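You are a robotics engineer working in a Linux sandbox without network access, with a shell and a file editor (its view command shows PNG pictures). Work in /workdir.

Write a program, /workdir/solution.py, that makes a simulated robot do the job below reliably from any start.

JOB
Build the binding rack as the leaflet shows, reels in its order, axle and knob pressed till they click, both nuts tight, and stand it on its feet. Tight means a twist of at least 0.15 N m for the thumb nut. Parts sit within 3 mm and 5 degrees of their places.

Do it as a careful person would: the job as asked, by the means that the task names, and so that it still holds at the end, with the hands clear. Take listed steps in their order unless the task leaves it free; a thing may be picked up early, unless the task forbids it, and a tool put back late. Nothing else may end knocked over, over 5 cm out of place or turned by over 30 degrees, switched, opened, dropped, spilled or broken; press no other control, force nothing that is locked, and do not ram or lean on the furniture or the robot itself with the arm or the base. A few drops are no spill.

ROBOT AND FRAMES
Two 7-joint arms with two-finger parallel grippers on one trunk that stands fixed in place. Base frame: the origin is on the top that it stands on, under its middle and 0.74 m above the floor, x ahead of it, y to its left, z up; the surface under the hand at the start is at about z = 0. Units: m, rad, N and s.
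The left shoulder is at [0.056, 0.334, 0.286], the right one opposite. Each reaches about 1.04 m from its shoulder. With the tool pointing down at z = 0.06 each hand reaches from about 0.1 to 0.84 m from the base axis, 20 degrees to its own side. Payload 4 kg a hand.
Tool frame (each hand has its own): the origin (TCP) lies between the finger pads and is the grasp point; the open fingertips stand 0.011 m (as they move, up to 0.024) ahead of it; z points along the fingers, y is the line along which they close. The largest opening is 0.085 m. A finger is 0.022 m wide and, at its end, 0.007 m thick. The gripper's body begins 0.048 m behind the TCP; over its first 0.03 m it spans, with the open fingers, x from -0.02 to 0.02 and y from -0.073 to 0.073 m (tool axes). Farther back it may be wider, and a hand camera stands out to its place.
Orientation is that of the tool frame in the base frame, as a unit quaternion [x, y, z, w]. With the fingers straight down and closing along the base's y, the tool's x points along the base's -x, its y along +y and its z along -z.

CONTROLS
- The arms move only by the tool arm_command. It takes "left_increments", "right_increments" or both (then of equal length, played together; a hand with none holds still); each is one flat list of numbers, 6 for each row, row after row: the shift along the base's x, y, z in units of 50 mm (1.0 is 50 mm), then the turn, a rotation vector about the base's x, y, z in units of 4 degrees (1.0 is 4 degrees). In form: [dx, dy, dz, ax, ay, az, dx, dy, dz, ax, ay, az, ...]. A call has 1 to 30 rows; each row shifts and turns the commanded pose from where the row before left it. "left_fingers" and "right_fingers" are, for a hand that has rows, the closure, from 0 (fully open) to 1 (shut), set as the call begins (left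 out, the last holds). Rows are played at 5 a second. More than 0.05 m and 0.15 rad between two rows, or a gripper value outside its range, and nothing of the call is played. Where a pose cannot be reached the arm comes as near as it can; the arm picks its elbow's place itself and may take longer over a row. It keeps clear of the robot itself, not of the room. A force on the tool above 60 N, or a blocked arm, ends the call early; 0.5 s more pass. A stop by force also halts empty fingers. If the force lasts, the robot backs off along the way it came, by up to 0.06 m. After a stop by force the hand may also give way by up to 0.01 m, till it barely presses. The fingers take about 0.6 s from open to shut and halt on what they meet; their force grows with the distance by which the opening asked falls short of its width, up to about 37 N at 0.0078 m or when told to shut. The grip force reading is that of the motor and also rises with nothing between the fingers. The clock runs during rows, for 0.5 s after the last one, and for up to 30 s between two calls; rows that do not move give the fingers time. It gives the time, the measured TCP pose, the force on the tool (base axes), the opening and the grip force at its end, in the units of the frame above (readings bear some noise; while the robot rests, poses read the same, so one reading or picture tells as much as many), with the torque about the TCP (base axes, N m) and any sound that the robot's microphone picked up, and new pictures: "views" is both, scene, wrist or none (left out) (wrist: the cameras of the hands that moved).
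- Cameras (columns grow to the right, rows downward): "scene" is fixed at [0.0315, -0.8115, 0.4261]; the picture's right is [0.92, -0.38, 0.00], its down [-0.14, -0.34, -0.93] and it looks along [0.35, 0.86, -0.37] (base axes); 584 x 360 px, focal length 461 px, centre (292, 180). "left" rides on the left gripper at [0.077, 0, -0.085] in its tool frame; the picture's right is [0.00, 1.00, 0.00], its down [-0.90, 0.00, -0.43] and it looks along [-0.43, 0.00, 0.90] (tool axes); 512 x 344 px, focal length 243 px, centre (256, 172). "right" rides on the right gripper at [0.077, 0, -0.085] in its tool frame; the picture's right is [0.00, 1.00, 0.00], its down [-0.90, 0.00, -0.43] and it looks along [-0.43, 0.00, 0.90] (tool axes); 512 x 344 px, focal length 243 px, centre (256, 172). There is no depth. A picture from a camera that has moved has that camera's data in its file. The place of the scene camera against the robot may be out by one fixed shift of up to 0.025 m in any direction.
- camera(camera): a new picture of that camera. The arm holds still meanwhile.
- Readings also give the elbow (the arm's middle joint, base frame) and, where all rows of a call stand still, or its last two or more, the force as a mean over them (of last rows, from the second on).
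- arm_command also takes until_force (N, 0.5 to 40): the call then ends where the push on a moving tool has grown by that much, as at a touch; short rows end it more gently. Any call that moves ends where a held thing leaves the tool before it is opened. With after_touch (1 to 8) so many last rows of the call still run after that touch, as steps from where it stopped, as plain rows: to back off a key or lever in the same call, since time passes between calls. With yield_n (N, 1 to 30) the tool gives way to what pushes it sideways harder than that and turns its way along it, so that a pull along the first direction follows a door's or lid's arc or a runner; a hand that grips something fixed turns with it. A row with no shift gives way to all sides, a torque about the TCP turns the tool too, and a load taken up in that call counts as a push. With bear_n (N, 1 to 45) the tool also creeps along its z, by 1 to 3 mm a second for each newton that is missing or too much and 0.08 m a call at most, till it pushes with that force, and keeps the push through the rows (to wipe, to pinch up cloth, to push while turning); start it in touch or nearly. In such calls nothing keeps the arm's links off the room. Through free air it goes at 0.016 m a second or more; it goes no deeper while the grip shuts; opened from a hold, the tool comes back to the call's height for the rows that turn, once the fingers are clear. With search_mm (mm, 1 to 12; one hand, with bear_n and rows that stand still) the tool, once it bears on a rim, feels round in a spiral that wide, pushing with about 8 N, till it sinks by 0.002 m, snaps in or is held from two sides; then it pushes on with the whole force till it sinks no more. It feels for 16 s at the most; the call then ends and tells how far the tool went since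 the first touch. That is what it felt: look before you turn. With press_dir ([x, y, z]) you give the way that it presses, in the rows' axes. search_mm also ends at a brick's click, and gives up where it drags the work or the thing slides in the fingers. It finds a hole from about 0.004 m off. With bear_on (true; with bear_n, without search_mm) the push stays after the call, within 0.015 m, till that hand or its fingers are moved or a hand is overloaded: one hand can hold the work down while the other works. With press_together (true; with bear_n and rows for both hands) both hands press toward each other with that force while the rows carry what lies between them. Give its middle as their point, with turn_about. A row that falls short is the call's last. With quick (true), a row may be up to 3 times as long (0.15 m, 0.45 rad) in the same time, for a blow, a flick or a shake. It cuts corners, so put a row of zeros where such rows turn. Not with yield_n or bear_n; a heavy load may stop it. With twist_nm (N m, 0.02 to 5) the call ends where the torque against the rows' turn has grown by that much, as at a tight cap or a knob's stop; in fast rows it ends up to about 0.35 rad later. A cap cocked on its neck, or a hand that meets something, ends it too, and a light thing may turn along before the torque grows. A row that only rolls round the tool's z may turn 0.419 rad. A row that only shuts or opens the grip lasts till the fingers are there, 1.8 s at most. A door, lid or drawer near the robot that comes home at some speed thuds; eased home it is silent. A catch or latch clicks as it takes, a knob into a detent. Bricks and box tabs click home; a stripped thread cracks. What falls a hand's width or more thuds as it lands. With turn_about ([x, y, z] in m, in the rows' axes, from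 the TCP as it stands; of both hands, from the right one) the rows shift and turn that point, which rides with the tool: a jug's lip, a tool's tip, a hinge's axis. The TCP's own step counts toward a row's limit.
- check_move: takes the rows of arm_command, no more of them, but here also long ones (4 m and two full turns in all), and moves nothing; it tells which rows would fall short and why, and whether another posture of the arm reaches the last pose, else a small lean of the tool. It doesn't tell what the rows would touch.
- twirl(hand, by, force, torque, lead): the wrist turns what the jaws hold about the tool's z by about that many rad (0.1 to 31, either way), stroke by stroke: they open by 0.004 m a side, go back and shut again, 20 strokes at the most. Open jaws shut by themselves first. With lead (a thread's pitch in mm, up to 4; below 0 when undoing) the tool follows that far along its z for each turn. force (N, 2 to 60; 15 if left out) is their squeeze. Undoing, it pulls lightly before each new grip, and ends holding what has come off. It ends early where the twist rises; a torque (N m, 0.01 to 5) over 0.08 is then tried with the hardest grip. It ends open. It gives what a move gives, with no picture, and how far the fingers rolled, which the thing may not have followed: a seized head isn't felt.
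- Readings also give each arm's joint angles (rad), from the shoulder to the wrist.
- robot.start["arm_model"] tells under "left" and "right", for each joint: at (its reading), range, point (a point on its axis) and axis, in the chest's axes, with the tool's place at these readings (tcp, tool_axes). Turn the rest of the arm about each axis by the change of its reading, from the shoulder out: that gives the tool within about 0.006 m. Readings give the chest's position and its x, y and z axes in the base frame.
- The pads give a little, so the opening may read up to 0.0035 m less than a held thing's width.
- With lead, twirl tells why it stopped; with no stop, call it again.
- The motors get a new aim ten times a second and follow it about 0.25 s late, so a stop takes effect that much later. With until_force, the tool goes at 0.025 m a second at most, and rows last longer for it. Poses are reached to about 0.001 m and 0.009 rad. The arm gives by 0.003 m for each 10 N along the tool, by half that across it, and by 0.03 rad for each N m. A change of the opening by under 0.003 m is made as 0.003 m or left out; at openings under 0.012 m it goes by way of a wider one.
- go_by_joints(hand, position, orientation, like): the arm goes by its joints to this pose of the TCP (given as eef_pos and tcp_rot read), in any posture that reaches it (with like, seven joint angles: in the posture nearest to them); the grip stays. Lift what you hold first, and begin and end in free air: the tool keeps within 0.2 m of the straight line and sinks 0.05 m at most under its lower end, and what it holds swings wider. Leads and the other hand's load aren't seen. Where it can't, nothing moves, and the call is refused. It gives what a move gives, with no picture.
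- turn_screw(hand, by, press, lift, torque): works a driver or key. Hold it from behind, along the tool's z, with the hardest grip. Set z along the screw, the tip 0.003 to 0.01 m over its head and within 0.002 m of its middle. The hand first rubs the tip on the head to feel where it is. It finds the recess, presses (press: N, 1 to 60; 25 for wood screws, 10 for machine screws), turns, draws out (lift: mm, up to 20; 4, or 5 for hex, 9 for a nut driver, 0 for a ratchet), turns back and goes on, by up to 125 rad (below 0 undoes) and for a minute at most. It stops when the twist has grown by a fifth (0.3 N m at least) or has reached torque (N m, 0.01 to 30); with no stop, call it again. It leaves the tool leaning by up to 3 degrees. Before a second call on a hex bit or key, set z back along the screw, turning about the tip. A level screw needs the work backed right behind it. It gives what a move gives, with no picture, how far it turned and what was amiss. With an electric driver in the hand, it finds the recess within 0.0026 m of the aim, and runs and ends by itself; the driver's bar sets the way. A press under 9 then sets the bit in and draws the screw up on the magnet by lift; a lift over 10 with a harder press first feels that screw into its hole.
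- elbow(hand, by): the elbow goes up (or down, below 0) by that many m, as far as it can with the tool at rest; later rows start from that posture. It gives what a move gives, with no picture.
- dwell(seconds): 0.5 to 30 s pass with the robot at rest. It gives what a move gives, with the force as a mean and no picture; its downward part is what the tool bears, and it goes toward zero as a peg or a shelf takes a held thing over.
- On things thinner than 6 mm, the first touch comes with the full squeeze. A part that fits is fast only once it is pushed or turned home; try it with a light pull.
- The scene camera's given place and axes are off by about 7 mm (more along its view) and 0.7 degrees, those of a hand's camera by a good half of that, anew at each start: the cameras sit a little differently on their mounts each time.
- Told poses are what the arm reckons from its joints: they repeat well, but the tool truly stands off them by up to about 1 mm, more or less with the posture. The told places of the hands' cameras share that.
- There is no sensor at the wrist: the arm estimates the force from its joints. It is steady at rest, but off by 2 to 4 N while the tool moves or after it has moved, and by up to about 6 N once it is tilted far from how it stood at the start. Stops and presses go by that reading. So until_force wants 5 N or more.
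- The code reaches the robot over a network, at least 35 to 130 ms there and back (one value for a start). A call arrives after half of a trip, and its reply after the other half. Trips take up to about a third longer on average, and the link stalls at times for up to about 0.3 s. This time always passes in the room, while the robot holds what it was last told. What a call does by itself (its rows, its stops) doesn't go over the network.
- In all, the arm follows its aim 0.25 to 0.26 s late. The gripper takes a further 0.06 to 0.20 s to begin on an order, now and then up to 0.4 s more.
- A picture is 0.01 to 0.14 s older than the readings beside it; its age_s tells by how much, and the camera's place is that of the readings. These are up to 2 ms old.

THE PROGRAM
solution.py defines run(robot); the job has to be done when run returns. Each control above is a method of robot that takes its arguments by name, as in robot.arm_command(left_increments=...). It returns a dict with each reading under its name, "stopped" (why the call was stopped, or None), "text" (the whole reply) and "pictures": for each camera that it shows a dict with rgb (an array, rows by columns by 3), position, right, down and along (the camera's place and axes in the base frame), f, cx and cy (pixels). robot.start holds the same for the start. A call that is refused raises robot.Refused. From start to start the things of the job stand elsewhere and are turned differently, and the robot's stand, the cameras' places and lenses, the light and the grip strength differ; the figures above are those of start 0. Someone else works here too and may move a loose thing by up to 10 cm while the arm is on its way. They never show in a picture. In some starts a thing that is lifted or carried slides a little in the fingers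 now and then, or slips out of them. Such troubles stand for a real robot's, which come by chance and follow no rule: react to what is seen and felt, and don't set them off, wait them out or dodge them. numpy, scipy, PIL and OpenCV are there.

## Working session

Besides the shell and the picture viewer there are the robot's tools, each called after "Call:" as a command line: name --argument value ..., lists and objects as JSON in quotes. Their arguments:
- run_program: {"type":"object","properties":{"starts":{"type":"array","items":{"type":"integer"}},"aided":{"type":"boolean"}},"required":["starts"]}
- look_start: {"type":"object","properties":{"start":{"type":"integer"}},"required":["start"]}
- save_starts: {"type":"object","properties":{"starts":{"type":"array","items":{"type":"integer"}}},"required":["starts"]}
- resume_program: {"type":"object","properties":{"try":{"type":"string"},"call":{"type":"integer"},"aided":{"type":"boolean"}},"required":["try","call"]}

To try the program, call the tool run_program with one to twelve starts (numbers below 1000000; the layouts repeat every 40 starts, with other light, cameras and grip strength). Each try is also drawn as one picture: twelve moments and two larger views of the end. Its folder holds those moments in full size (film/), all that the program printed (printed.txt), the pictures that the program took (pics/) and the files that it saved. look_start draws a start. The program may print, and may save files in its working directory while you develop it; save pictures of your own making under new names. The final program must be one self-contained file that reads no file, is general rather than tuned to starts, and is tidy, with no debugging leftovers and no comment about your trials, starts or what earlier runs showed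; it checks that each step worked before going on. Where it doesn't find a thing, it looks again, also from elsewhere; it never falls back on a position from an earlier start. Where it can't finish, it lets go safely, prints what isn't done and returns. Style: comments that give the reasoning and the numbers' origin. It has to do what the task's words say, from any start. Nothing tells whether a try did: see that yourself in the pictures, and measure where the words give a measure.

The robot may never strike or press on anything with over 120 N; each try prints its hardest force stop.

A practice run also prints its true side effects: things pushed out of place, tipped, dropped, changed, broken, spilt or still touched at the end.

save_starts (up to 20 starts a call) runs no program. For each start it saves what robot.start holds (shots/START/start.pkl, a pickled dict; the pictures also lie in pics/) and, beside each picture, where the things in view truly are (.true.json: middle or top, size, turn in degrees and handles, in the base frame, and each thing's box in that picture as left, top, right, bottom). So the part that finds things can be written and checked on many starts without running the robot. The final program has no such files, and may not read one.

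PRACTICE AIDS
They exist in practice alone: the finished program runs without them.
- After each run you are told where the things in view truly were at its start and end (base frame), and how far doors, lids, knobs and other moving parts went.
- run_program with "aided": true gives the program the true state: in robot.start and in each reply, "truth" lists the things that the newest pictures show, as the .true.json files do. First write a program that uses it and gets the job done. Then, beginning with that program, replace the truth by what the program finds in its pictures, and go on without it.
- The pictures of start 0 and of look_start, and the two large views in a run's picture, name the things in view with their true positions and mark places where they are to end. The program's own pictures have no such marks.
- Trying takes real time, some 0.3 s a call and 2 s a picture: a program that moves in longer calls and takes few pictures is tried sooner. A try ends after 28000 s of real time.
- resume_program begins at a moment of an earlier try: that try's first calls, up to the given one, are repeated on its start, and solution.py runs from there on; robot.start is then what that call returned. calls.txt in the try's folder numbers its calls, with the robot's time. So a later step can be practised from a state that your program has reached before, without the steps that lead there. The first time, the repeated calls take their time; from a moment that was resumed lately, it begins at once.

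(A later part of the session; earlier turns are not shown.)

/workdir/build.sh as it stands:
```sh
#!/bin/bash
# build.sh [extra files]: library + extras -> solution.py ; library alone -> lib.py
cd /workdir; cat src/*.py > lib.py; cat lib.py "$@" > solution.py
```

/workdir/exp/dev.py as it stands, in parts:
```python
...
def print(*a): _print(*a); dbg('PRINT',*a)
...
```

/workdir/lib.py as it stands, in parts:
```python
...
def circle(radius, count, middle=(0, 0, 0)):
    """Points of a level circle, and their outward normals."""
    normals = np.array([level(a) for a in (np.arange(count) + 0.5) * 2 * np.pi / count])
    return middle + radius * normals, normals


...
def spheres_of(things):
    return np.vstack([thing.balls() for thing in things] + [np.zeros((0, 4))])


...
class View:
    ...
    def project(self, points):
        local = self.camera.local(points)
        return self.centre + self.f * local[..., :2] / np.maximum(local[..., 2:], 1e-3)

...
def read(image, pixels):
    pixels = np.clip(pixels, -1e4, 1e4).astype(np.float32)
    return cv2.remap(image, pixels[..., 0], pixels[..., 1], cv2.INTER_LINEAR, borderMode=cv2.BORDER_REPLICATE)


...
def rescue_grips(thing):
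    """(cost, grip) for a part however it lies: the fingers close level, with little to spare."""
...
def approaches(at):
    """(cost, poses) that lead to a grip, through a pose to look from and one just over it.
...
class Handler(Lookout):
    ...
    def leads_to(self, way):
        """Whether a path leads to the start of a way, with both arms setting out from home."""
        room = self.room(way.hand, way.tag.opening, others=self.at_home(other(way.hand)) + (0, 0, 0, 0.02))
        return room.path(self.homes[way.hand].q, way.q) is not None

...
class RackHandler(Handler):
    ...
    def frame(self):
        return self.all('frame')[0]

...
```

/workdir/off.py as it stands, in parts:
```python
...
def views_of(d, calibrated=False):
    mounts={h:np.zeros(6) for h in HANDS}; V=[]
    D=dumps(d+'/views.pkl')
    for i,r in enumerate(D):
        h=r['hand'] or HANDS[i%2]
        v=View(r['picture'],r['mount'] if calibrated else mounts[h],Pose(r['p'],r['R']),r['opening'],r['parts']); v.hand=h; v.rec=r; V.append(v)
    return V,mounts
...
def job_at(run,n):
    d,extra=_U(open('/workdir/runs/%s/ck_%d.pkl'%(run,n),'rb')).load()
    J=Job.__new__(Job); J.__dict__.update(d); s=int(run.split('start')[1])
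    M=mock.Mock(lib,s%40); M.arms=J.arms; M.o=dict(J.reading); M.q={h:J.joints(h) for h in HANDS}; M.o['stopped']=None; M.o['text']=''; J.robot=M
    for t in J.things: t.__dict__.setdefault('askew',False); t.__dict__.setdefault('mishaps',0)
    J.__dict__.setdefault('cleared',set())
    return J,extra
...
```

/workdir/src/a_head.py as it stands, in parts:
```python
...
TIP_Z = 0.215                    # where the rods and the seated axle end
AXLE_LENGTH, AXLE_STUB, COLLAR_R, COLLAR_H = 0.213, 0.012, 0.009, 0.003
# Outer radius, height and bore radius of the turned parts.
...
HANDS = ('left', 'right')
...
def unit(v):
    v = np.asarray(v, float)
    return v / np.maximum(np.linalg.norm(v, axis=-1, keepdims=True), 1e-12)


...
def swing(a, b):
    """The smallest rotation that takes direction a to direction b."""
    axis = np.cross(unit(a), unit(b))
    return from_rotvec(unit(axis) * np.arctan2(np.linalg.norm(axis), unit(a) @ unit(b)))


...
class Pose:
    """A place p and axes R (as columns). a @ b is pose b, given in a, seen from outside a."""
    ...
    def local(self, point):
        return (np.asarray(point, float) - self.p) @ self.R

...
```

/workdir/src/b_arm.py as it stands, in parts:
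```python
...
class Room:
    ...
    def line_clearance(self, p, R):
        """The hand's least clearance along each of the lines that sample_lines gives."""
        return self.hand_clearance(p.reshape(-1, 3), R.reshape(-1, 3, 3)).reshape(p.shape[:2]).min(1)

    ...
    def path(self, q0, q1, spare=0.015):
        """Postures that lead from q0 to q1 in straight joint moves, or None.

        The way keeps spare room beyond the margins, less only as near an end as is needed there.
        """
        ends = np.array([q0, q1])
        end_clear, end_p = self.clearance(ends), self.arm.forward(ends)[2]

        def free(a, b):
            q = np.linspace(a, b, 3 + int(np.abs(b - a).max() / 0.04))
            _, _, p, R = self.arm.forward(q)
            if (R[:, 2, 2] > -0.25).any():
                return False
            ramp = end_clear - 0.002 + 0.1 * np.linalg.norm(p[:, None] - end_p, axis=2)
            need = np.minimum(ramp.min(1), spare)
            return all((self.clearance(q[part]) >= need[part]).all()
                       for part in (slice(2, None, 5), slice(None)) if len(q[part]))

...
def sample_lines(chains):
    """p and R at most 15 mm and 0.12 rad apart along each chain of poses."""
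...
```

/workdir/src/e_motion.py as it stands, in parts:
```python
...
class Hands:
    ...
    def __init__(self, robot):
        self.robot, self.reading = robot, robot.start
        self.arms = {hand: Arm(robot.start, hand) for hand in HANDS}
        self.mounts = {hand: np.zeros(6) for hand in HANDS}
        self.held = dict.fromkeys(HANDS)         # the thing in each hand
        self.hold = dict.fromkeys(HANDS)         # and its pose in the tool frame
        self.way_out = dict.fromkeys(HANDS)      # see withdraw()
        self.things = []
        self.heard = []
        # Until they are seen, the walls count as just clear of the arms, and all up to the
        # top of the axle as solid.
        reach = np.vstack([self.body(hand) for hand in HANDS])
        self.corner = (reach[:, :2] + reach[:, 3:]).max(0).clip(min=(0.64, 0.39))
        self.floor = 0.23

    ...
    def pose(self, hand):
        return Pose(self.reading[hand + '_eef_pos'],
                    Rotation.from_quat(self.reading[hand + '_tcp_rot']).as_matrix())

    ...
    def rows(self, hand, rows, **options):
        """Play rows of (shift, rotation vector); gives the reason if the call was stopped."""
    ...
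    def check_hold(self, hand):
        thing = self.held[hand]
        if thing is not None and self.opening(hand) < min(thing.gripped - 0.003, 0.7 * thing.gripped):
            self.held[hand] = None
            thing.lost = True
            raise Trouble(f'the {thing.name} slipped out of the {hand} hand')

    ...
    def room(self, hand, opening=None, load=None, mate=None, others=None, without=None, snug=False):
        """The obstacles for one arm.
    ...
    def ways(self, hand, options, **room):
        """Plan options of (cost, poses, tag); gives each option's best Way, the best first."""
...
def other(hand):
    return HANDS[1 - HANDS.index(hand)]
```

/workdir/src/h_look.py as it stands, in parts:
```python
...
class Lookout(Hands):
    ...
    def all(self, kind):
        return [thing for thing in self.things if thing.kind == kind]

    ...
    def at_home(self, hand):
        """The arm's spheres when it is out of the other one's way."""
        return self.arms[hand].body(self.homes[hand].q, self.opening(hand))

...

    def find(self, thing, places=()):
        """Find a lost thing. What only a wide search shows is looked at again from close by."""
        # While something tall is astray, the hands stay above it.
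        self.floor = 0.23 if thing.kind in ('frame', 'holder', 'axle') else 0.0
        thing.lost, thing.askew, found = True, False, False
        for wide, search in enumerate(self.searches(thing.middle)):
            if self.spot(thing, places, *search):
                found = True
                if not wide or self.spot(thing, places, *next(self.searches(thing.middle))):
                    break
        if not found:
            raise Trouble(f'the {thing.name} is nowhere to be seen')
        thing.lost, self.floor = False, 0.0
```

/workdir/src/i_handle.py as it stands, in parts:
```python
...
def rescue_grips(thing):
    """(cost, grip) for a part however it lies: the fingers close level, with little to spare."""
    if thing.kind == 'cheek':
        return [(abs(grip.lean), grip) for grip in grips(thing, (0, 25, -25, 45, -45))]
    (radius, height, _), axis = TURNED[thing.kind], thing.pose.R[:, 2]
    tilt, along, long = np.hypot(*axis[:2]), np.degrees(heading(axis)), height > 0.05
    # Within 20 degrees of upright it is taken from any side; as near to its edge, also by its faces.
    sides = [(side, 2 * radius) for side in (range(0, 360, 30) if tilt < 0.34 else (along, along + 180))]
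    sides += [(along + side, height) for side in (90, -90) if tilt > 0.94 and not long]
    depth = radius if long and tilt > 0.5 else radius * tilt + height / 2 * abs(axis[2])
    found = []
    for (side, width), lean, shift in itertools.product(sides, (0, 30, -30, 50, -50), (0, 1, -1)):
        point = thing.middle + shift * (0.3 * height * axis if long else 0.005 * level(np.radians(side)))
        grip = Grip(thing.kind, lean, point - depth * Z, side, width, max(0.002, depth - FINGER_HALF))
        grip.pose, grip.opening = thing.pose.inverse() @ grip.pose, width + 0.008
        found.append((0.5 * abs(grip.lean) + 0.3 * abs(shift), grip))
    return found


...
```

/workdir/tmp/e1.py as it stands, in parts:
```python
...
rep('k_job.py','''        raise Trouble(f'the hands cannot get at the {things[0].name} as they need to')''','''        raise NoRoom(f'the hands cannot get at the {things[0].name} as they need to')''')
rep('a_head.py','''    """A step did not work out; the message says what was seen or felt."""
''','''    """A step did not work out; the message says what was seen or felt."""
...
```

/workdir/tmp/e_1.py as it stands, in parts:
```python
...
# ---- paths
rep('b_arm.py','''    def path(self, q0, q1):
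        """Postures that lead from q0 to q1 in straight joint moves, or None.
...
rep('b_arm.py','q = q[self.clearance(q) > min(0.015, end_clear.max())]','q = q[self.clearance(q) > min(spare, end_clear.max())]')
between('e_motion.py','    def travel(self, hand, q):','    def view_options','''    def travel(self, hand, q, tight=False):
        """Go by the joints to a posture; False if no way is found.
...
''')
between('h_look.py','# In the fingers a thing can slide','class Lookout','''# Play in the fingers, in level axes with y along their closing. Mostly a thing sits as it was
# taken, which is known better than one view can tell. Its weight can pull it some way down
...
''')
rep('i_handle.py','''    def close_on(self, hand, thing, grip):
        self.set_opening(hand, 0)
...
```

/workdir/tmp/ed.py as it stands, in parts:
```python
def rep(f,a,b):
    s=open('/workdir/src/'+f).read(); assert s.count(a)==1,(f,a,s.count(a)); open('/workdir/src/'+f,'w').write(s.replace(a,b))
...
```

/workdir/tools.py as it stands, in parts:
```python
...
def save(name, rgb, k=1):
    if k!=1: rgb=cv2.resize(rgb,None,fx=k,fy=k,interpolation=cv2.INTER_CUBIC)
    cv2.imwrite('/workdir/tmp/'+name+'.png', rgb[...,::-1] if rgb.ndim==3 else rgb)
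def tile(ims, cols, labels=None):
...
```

View /workdir/runs/028_start1/film.png

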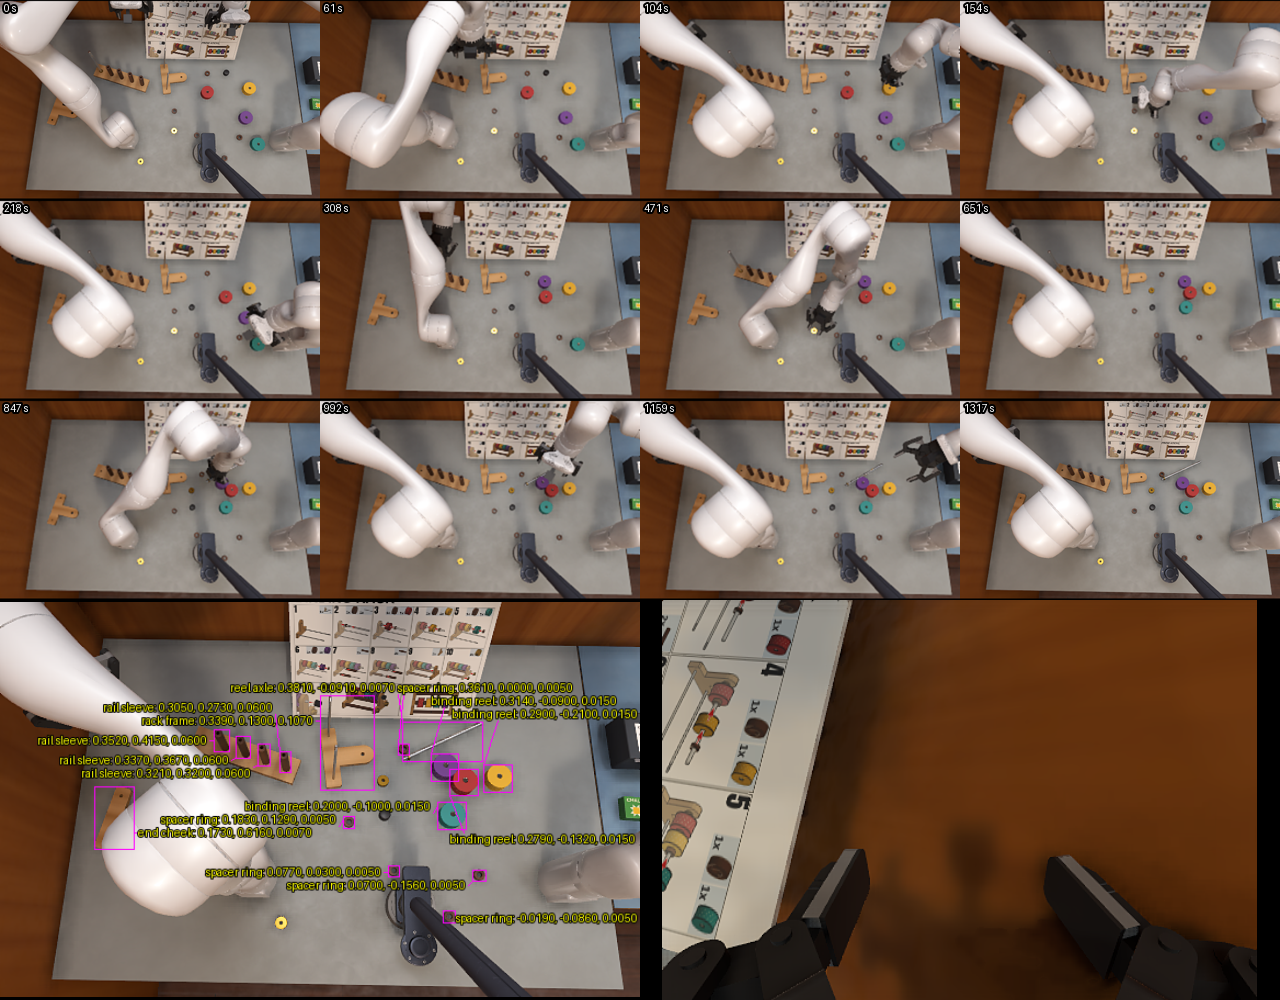

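```bash
cd /workdir/tmp && cat ed.py && cat > e_4.py <<'E'
from ed import *
rep('b_arm.py','''            ramp = end_clear - 0.002 + 0.1 * np.linalg.norm(p[:, None] - end_p, axis=2)
            need = np.minimum(ramp.min(1), spare)
''','''            away = np.linalg.norm(p[:, None] - end_p, axis=2)
            ramp = np.minimum(end_clear + 0.5 * away, end_clear.clip(0) + 0.1 * away) - 0.002
            need = np.clip(ramp.min(1), -0.015, spare)
''')
rep('b_arm.py','''        The way keeps spare room beyond the margins, less only as near an end as is needed there.
''','''        The way keeps spare room beyond the margins, less only as near an end as is needed there.
        From an end within the margins it has to get out soon.
''')
rep('h_look.py','''        # While something tall is astray, the hands stay above it.
        self.floor = 0.23 if thing.kind in ('frame', 'holder', 'axle') else 0.0
''','''        if thing.kind in ('frame', 'holder', 'axle'):
            self.stay_high()
''')
rep('h_look.py','''    def find(self, thing, places=()):''','''    def stay_high(self):
        """While something tall is astray, the hands go straight up and then stay above it."""
        self.floor = OVER_ALL
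        for hand in sorted(HANDS, key=lambda hand: -self.pose(hand).p[2]):
            lowest = min([self.pose(hand).p[2] - 0.05] + [self.held[hand].pose.p[2] - 0.02 for _ in [0] if self.held[hand]])
            if lowest < OVER_ALL:
                self.rows(hand, [[0, 0, (OVER_ALL - lowest) / 15, 0, 0, 0]] * 15)
                self.check_hold(hand)

    def find(self, thing, places=()):''')
rep('h_look.py','''            lowest = min([self.pose(hand).p[2] - 0.05] + [self.held[hand].pose.p[2] - 0.02 for _ in [0] if self.held[hand]])
''','''            lowest = np.append(spheres_of(filter(None, [self.held[hand]]))[:, 2], self.pose(hand).p[2]).min() - 0.06
''')
rep('e_motion.py','self.floor = 0.23','self.floor = OVER_ALL')
rep('a_head.py','''AXLE_LENGTH, AXLE''','''OVER_ALL = TIP_Z + 0.015         # a height that clears everything on the bench
AXLE_LENGTH, AXLE''')
E
python e_4.py && cd .. && ./build.sh && cat > tmp/u2.py <<'E'
from off import *
import sys
def analyse(J,t):
    choice=rescue_grips(t); out=[]
    for hand in HANDS:
        n=ok=0; best=-1; W=[]
        for opening in {g.opening for _,g in choice}:
            options=[(c+m,p,g) for c,g in choice for m,p in approaches(t.pose@g.pose) if g.opening==opening]
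            kw=dict(opening=opening,mate=t,snug=True,others=J.at_home(other(hand)))
            cl=J.room(hand,**kw).line_clearance(*sample_lines([o[1] for o in options]))
            n+=len(cl); ok+=(cl>0).sum(); best=max(best,cl.max()); W+=J.ways(hand,options,**kw)
        W.sort(key=lambda w:w.cost)
        out.append('%s: clear %d/%d best %.1fmm ways %d leads %s'%(hand,ok,n,best*1000,len(W),''.join('%d'%J.leads_to(w) for w in W[:6])))
    return ' | '.join(out)
def case(run,n,mid,axis=Z):
    cks=sorted(int(f.split('_')[-1][:-4]) for f in glob.glob('/workdir/runs/028_start%d/ck_*.pkl'%run)); n=max(c for c in cks if c<=n)
    J,e=job_at('028_start%d'%run,n); t=e['part']; axis=unit(axis); t.pose=Pose(np.array(mid)-axis*t.height/2,swing(Z,axis+1e-9*X)); t.lost=False; t.askew=True
    return J,t
if __name__=='__main__':
  import re
  for run,n in ((2,1010),(3,359),(3,692),(4,142),(5,156),(6,113),(9,453),(10,317),(2,664),(7,706),(12,166)):
    L=open('/workdir/runs/028_start%d/dev.txt'%run).read().split('\n'); i=next(i for i,l in enumerate(L) if l.startswith('  %d t'%n)); l=next(l for l in L[i:] if 'find ->' in l)
    mid=[float(x) for x in re.search(r'\[(.*?)\]',l)[1].split()]
    J,t=case(run,n,mid)
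    print(run,t.name,'in frame',J.frame.pose.local(mid),'riders',len(J.frame.riders),'in holder',J.all('holder')[0].pose.local(mid)); print('    ',analyse(J,t),flush=True)
E
./py tmp/u2.py
```

```text
def rep(f,a,b):
    s=open('/workdir/src/'+f).read(); assert s.count(a)==1,(f,a,s.count(a)); open('/workdir/src/'+f,'w').write(s.replace(a,b))
def between(f,a,b,new):
    s=open('/workdir/src/'+f).read(); i=s.index(a); j=s.index(b,i) if b else len(s); open('/workdir/src/'+f,'w').write(s[:i]+new+s[j:])
2 spacer in frame [-0.0309 -0.0836  0.0211] riders 0 in holder [0.182  0.0172 0.0211]
     left: clear 0/324 best -2.9mm ways 0 leads  | right: clear 0/324 best -2.9mm ways 0 leads 
3 knob in frame [0.1665 0.0129 0.0068] riders 3 in holder [0.2202 0.0827 0.0068]
     left: clear 10/324 best 12.9mm ways 5 leads 11111 | right: clear 10/324 best 12.9mm ways 5 leads 11111
3 purple reel in frame [ 0.0236 -0.0494  0.0295] riders 3 in holder [ 0.2446 -0.0713  0.0295]
     left: clear 0/324 best -2.3mm ways 0 leads  | right: clear 0/324 best -2.3mm ways 0 leads 
4 nut in frame [0.0624 0.2316 0.0254] riders 3 in holder [ 0.0055 -0.027   0.0254]
     left: clear 32/324 best 8.8mm ways 18 leads 111111 | right: clear 32/324 best 8.8mm ways 0 leads 
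5 knob in frame [ 0.0224 -0.0671  0.0257] riders 0 in holder [ 0.2773 -0.1383  0.0257]
     left: clear 0/324 best -4.0mm ways 0 leads  | right: clear 0/324 best -4.0mm ways 0 leads 
6 sleeve in frame [ 0.0265 -0.061   0.0569] riders 0 in holder [ 0.0978 -0.1946  0.0569]
     left: clear 0/324 best -3.5mm ways 0 leads  | right: clear 0/324 best -3.5mm ways 0 leads 
9 nut in frame [ 0.0235 -0.0612  0.0228] riders 3 in holder [ 0.2854 -0.0484  0.0228]
     left: clear 0/324 best -2.6mm ways 0 leads  | right: clear 0/324 best -2.6mm ways 0 leads 
10 nut in frame [ 0.0355 -0.0694  0.0261] riders 3 in holder [ 0.2771 -0.1226  0.0261]
     left: clear 4/324 best 7.8mm ways 0 leads  | right: clear 4/324 best 7.8mm ways 2 leads 11
2 nut in frame [-0.178  -0.0306  0.0142] riders 0 in holder [0.2139 0.1304 0.0142]
     left: clear 40/324 best 6.0mm ways 35 leads 111111 | right: clear 40/324 best 6.0mm ways 31 leads 111111
7 knob in frame [-0.0397 -0.0385  0.0097] riders 0 in holder [ 0.1874 -0.2034  0.0097]
     left: clear 0/324 best -6.8mm ways 0 leads  | right: clear 0/324 best -6.8mm ways 0 leads 
12 knob in frame [ 0.1882 -0.3628  0.013 ] riders 0 in holder [ 0.2448 -0.5854  0.013 ]
     left: clear 0/324 best -10.8mm ways 0 leads  | right: clear 0/324 best -10.8mm ways 0 leads 
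```

```bash
cd /workdir/tmp && cat > e_5.py <<'E'
from ed import *
rep('i_handle.py','(range(0, 360, 30) if tilt < 0.34','(range(0, 360, 10) if tilt < 0.34')
rep('i_handle.py','itertools.product(sides, (0, 30, -30, 50, -50), (0, 1, -1)):','itertools.product(sides, (0, 18, -18, 35, -35, 50, -50, -65), (0, 0.5, -0.5, 1, -1)):')
rep('i_handle.py','(0.3 * height * axis if long else 0.005 * level','(0.4 * height * axis if long else 0.008 * level')
E
python e_5.py && cd .. && ./build.sh && time ./py tmp/u2.py
```

```text
2 spacer in frame [-0.0309 -0.0836  0.0211] riders 0 in holder [0.182  0.0172 0.0211]
     left: clear 13/2340 best 3.4mm ways 2 leads 11 | right: clear 13/2340 best 3.4mm ways 4 leads 1111
3 knob in frame [0.1665 0.0129 0.0068] riders 3 in holder [0.2202 0.0827 0.0068]
     left: clear 72/2340 best 16.8mm ways 57 leads 111111 | right: clear 72/2340 best 16.8mm ways 57 leads 111111
3 purple reel in frame [ 0.0236 -0.0494  0.0295] riders 3 in holder [ 0.2446 -0.0713  0.0295]
     left: clear 30/2340 best 4.8mm ways 12 leads 111111 | right: clear 30/2340 best 4.8mm ways 24 leads 101010
4 nut in frame [0.0624 0.2316 0.0254] riders 3 in holder [ 0.0055 -0.027   0.0254]
     left: clear 250/2340 best 10.9mm ways 58 leads 111111 | right: clear 250/2340 best 10.9mm ways 28 leads 111111
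5 knob in frame [ 0.0224 -0.0671  0.0257] riders 0 in holder [ 0.2773 -0.1383  0.0257]
     left: clear 33/2340 best 3.8mm ways 0 leads  | right: clear 33/2340 best 3.8mm ways 22 leads 110011
6 sleeve in frame [ 0.0265 -0.061   0.0569] riders 0 in holder [ 0.0978 -0.1946  0.0569]
     left: clear 39/2340 best 3.4mm ways 20 leads 111111 | right: clear 39/2340 best 3.4mm ways 16 leads 111101
9 nut in frame [ 0.0235 -0.0612  0.0228] riders 3 in holder [ 0.2854 -0.0484  0.0228]
     left: clear 24/2340 best 4.2mm ways 18 leads 100110 | right: clear 24/2340 best 4.2mm ways 6 leads 111111
10 nut in frame [ 0.0355 -0.0694  0.0261] riders 3 in holder [ 0.2771 -0.1226  0.0261]
     left: clear 75/2340 best 7.9mm ways 12 leads 111111 | right: clear 75/2340 best 7.9mm ways 8 leads 111111
2 nut in frame [-0.178  -0.0306  0.0142] riders 0 in holder [0.2139 0.1304 0.0142]
     left: clear 301/2340 best 9.9mm ways 290 leads 111111 | right: clear 301/2340 best 9.9mm ways 276 leads 111111
7 knob in frame [-0.0397 -0.0385  0.0097] riders 0 in holder [ 0.1874 -0.2034  0.0097]
     left: clear 0/2340 best -3.9mm ways 0 leads  | right: clear 0/2340 best -3.9mm ways 0 leads 
12 knob in frame [ 0.1882 -0.3628  0.013 ] riders 0 in holder [ 0.2448 -0.5854  0.013 ]
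     left: clear 0/2340 best -5.2mm ways 0 leads  | right: clear 0/2340 best -5.2mm ways 0 leads 
real	4m14.269s
user	3m25.789s
sys	0m46.129s
```

```bash
cd /workdir && show(){ awk -v a="$2" -v b="$3" '/^  [0-9]+ t/{n=$1} n>=a&&n<=b' runs/028_start$1/dev.txt | grep -E "####|== find|best ->|find ->|PRINT|== take|OFF.*$4|thud" | awk '!s[substr($0,index($0,$3))]++' | cut -c1-190; echo; }; show 2 922 955 axle; show 6 436 490 axle; show 7 342 420 sleeve; show 12 82 170 knob; show 0 872 905 spacer; show 3 326 415 knob; show 2 634 716 nut; show 3 570 595 spacer
```

```text
#### OK sleeve
#### cycle 11 axle
== take axle [0.4276 0.4812 0.004 ] left lean 0 side 64 cost 0.11
#### drop axle over holder [0.4352 0.3858 0.3028]
  943 t1470 r1819 arm_c l 2 {'left_fingers': 0.75} [0.449  0.3816 0.3648] F [-0.5  0.7 -0.1] w 0.0216  ['heard: thud']
== find axle [0.4484 0.3816 0.1969] 0
    OFF v947 reel axle [0.545, 0.325, 0.007] tilt 91 nearest axle [-96.  57. 296.]  lost
    best -> 5 bench 0.77 [0.434  0.3575 0.007 ] cpu 0
    best -> 5 any 0.83 [0.5433 0.3246 0.0095] cpu 0
    best -> 1 bench 0.75 [0.5425 0.3244 0.007 ] cpu 0
    find -> [0.434  0.3575 0.007 ] tilt 90  None est-true [-111.    32.5    0. ] tilt 91 cpu 1
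    OFF v957 reel axle [0.545, 0.325, 0.007] tilt 91 nearest axle [-111.   32.    0.]  

#### OK spacer
#### cycle 4 axle
== take axle [0.4121 0.5078 0.004 ] left lean 0 side 2 cost 0.35
#### drop axle over frame [0.1941 0.3097 0.3362]
  461 t891 r1288 arm_c l 2 {'left_fingers': 0.74} [0.2052 0.3005 0.3977] F [0.3 1.  0.8] w 0.0226  ['heard: thud']
== find axle [0.2053 0.3002 0.2297] 0
    OFF v465 reel axle [0.27, 0.19, 0.012] tilt 94 nearest axle [-65. 111. 324.]  lost
    best -> 2 bench 0.00 None cpu 0
    best -> 2 any 0.00 None cpu 0
    best -> 5 bench 0.69 [0.3847 0.4446 0.007 ] cpu 0
    best -> 5 any 0.59 [0.267  0.1937 0.0158] cpu 0
    best -> 1 bench 0.58 [0.2665 0.1898 0.007 ] cpu 0
    OFF v483 reel axle [0.27, 0.19, 0.012] tilt 94 nearest axle [115. 255.  -5.]  lost
    best -> 3 bench 0.78 [0.445  0.3897 0.007 ] cpu 0
    best -> 3 any 0.36 [0.4432 0.4435 0.0128] cpu 0
    best -> 1 bench 0.75 [0.4433 0.4455 0.007 ] cpu 0
    find -> [0.445  0.3897 0.007 ] tilt 90  None est-true [175.  199.7  -5. ] tilt 94 cpu 4

#### OK knob
#### cycle 4 sleeve
== take sleeve [0.4311 0.2202 0.016 ] left lean 38 side -122 cost 0.38
#### drop sleeve over spacer [ 0.3296 -0.0349  0.1796]
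  364 t632 r750 arm_c l 2 {'left_fingers': 0.64} [ 0.3214 -0.0406  0.2226] F [1.  1.1 0.8] w 0.0308  ['heard: thud']
== find sleeve [ 0.3295 -0.0396  0.1367] 0
    OFF v371 rail sleeve [0.331, -0.036, 0.074] tilt 0 nearest sleeve [ -1.  -4. 106.]  lost
    best -> 9 bench 0.15 [ 0.2411 -0.1387  0.009 ] cpu 0
    best -> 14 any 0.44 [ 0.328  -0.2092  0.0516] cpu 1
    best -> 1 bench 0.00 None cpu 0
    best -> 10 bench 0.55 [0.0964 0.3403 0.009 ] cpu 0
    best -> 15 any 0.58 [-0.0003  0.0577  0.136 ] cpu 1
    best -> 1 bench 0.18 [0.0056 0.0554 0.009 ] cpu 0
    best -> 10 bench 0.65 [0.0946 0.345  0.009 ] cpu 1
    best -> 15 any 0.68 [0.0947 0.345  0.0099] cpu 1
    best -> 1 bench 0.63 [0.0944 0.3449 0.009 ] cpu 0
    OFF v415 rail sleeve [0.331, -0.036, 0.074] tilt 0 nearest sleeve [ 89. 305. -14.]  lost
    best -> 5 bench 0.63 [0.0247 0.3554 0.0435] cpu 0
    best -> 10 any 0.67 [0.0249 0.3541 0.0435] cpu 0
    best -> 1 bench 0.62 [0.0248 0.3554 0.0435] cpu 0
    find -> [0.0247 0.3554 0.0435] tilt 0  None est-true [-375.3  -10.6  -16.5] tilt 0 cpu 15

#### OK red reel
#### cycle 1 knob
== take knob [ 0.3109 -0.0211  0.    ] right lean 0 side -0 cost 0.26
#### drop knob over yellow reel [ 0.1072 -0.014   0.1484]
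  105 t189 r214 arm_c r 2 {'right_fingers': 0.55} [ 0.1057 -0.0227  0.1671] F [ 0.1  1.4 -0.4] w 0.0376  ['heard: thud']
== find knob [ 0.1052 -0.0228  0.1381] 0
    best -> 8 bench 0.35 [0.0353 0.036  0.013 ] cpu 0
    best -> 118 any 0.52 [ 0.054  -0.0272  0.0528] cpu 3
    best -> 1 bench 0.47 [ 0.0543 -0.0241  0.013 ] cpu 0
    best -> 15 bench 0.61 [0.0388 0.0345 0.013 ] cpu 0
    best -> 125 any 0.85 [ 0.1018 -0.3314  0.0105] cpu 4
    best -> 1 bench 0.00 None cpu 0
    best -> 15 bench 0.47 [ 0.0767 -0.2974  0.013 ] cpu 0
    best -> 125 any 0.67 [ 0.1353 -0.3441  0.1997] cpu 4
    best -> 1 bench 0.05 [ 0.1291 -0.3393  0.013 ] cpu 0
    find -> [ 0.1353 -0.3441  0.1997] tilt 153 ASKEW None  cpu 14
== take knob [ 0.131  -0.3428  0.2086] right lean 30 side -17 cost 2.44
PRINT Mishap: the knob is no longer where it was
== find knob [ 0.131  -0.3428  0.2086] 0
    best -> 15 bench 0.46 [ 0.1078 -0.3142  0.013 ] cpu 0
    best -> 125 any 0.52 [ 0.1117 -0.3244  0.016 ] cpu 4
    best -> 1 bench 0.27 [ 0.1117 -0.3231  0.013 ] cpu 0
    best -> 15 bench 0.41 [ 0.0797 -0.3747  0.01  ] cpu 0
    best -> 125 any 0.76 [ 0.1048 -0.0107  0.0336] cpu 4
    best -> 12 bench 0.53 [ 0.0492 -0.0289  0.013 ] cpu 0
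    best -> 122 any 0.63 [ 0.0656 -0.0162  0.013 ] cpu 4
    best -> 1 bench 0.36 [ 0.0714 -0.0171  0.013 ] cpu 0
    find -> [ 0.0656 -0.0162  0.013 ] tilt 126 ASKEW None  cpu 16
== take yellow reel [ 0.1099 -0.0186  0.    ] right lean 38 side 0 cost 1.07

    OFF v874 spacer ring [0.385, 0.153, 0.005] tilt 0 nearest spacer [-103. -204.   -0.]  
#### OK sleeve
#### cycle 10 spacer
== take spacer [ 0.4205 -0.1745 -0.    ] right lean 0 side 15 cost 0.24
#### drop spacer over frame [0.2978 0.1916 0.2351]
  894 t1356 r1764 arm_c r 2 {'right_fingers': 0.58} [0.2865 0.1822 0.2566] F [ 1.8  0.6 -0.7] w 0.0361  ['heard: thud']
== find spacer [0.2872 0.1819 0.2305] 0
  895 t1359 r1765 go_by r   [ 0.4601 -0.2242  0.3976] F [1.6 2.2 0.5] w 0.0361 dq 0.01 ['heard: thud, thud']
    OFF v900 spacer ring [-0.643, -0.12, -0.729] tilt 90 nearest spacer [841.  67. 734.]  lost
    OFF v900 spacer ring [0.385, 0.153, 0.005] tilt 0 nearest spacer [-103. -204.   -0.]  lost
    best -> 10 bench 0.36 [0.2158 0.2806 0.0115] cpu 0
    best -> 65 any 0.81 [0.1141 0.3384 0.02  ] cpu 1
    best -> 1 bench 0.36 [0.1009 0.3402 0.0115] cpu 0
    find -> [0.1141 0.3384 0.02  ] tilt 124 ASKEW None est-true [-270.9  185.4   15. ] tilt 0 cpu 2

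#### OK sleeve
#### cycle 4 knob
== take knob [ 0.1997 -0.1845  0.    ] right lean 38 side 15 cost 0.20
#### drop knob over frame [0.3937 0.1704 0.2395]
  348 t531 r645 arm_c r 2 {'right_fingers': 0.55} [0.4002 0.1646 0.2616] F [-2.7 -1.1 -0.7] w 0.0384  ['heard: thud']
== find knob [0.3966 0.1721 0.2296] 0
    best -> 15 bench 0.84 [0.4608 0.2985 0.013 ] cpu 0
    best -> 125 any 0.98 [0.5102 0.1759 0.0068] cpu 4
    best -> 1 bench 0.81 [0.5105 0.1759 0.01  ] cpu 0
    find -> [0.5102 0.1759 0.0068] tilt 4 ASKEW None  cpu 5
== take knob [ 0.5108  0.1756 -0.0032] left lean 0 side 180 cost 1.29
PRINT Mishap: the left hand fell short of its goal
== find knob [ 0.32  -0.     0.004] 0
    best -> 15 bench 0.68 [0.3151 0.002  0.01  ] cpu 1
    best -> 125 any 0.96 [0.3152 0.0019 0.0058] cpu 4
    best -> 1 bench 0.68 [0.3151 0.002  0.01  ] cpu 0
    find -> [0.3152 0.0019 0.0058] tilt 9 ASKEW None  cpu 6

#### OK spacer
#### cycle 8 nut
== take nut [ 0.239  0.05  -0.   ] left lean 0 side -60 cost 0.45
#### drop nut over frame [0.3623 0.1541 0.237 ]
  656 t1007 r1231 arm_c l 2 {'left_fingers': 0.56} [0.3758 0.1551 0.2578] F [ 0.8  0.8 -0.5] w 0.0377  ['heard: thud']
== find nut [0.3754 0.1557 0.2304] 0
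    best -> 8 bench 0.41 [0.227  0.2298 0.013 ] cpu 0
    best -> 63 any 0.70 [0.497  0.1485 0.0142] cpu 2
    best -> 1 bench 0.00 None cpu 0
    find -> [0.497  0.1485 0.0142] tilt 30 ASKEW None  cpu 3
== take nut [0.4942 0.1469 0.0086] left lean 30 side -149 cost 2.00
PRINT Mishap: the fingers did not close on the nut
== find nut [0.4978 0.1418 0.0117] 0
    best -> 9 bench 0.22 [0.3513 0.1601 0.013 ] cpu 0
    best -> 64 any 0.76 [0.4335 0.3084 0.0197] cpu 2
    best -> 1 bench 0.21 [0.4344 0.303  0.013 ] cpu 0
    find -> [0.4335 0.3084 0.0197] tilt 56 ASKEW None  cpu 3
== take nut [0.4387 0.3074 0.016 ] left lean 30 side -10 cost 1.74
== find nut [0.4426 0.3063 0.0138] 0
    best -> 9 bench 0.40 [0.5937 0.24   0.013 ] cpu 0
    best -> 64 any 0.72 [0.4364 0.4383 0.0194] cpu 1
    find -> [0.4364 0.4383 0.0194] tilt 39 ASKEW None  cpu 2

== take spacer [0.4535 0.2062 0.    ] left lean 0 side -15 cost 0.25
    OFF v584 spacer ring [0.315, 0.002, 0.005] tilt 0 nearest spacer [ 29. 186.  17.]  
PRINT Mishap: the spacer is no longer where it was
== find spacer [0.4535 0.2062 0.    ] 1
    OFF v589 spacer ring [0.315, 0.002, 0.005] tilt 0 nearest spacer [ 29. 186.  17.]  lost
    best -> 10 bench 0.52 [0.4625 0.3007 0.005 ] cpu 0
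    best -> 65 any 0.87 [0.4607 0.2967 0.0168] cpu 2
    best -> 1 bench 0.53 [0.4619 0.2998 0.0115] cpu 0
    find -> [0.4607 0.2967 0.0168] tilt 55 ASKEW None est-true [140.7  -4.3  11.8] tilt 0 cpu 3
PRINT Mishap: the hands cannot get at the knob as they need to
#### FAILED knob that did not get better with more tries
#### cycle 6 spacer
```

```bash
cd /workdir && cat > tmp/u3.py <<'E'
from off import *
V,_=views_of('/workdir/runs/028_start8',True)
ims=[]
for v in V[2:10]:
    for pt in ((0.056,0.334,0.0),(0.056,-0.334,0.0),(0,0,0)):
        u=v.project(np.array(pt)).round().astype(int)
        if 40<u[0]<470 and 40<u[1]<300:
            im=cv2.resize(v.rgb,None,fx=3,fy=3,interpolation=cv2.INTER_CUBIC)
            for q in (v.project(circle(0.051,40,pt)[0])+0.5)*3: cv2.circle(im,tuple(q.astype(int).tolist()),1,(255,0,0),-1)
            ims.append(np.pad(im,((180,180),(180,180),(0,0)))[u[1]*3:u[1]*3+360,u[0]*3:u[0]*3+360])
save('a',tile(ims[:12],4))
E
./py tmp/u3.py
```

```text
(no output)
```

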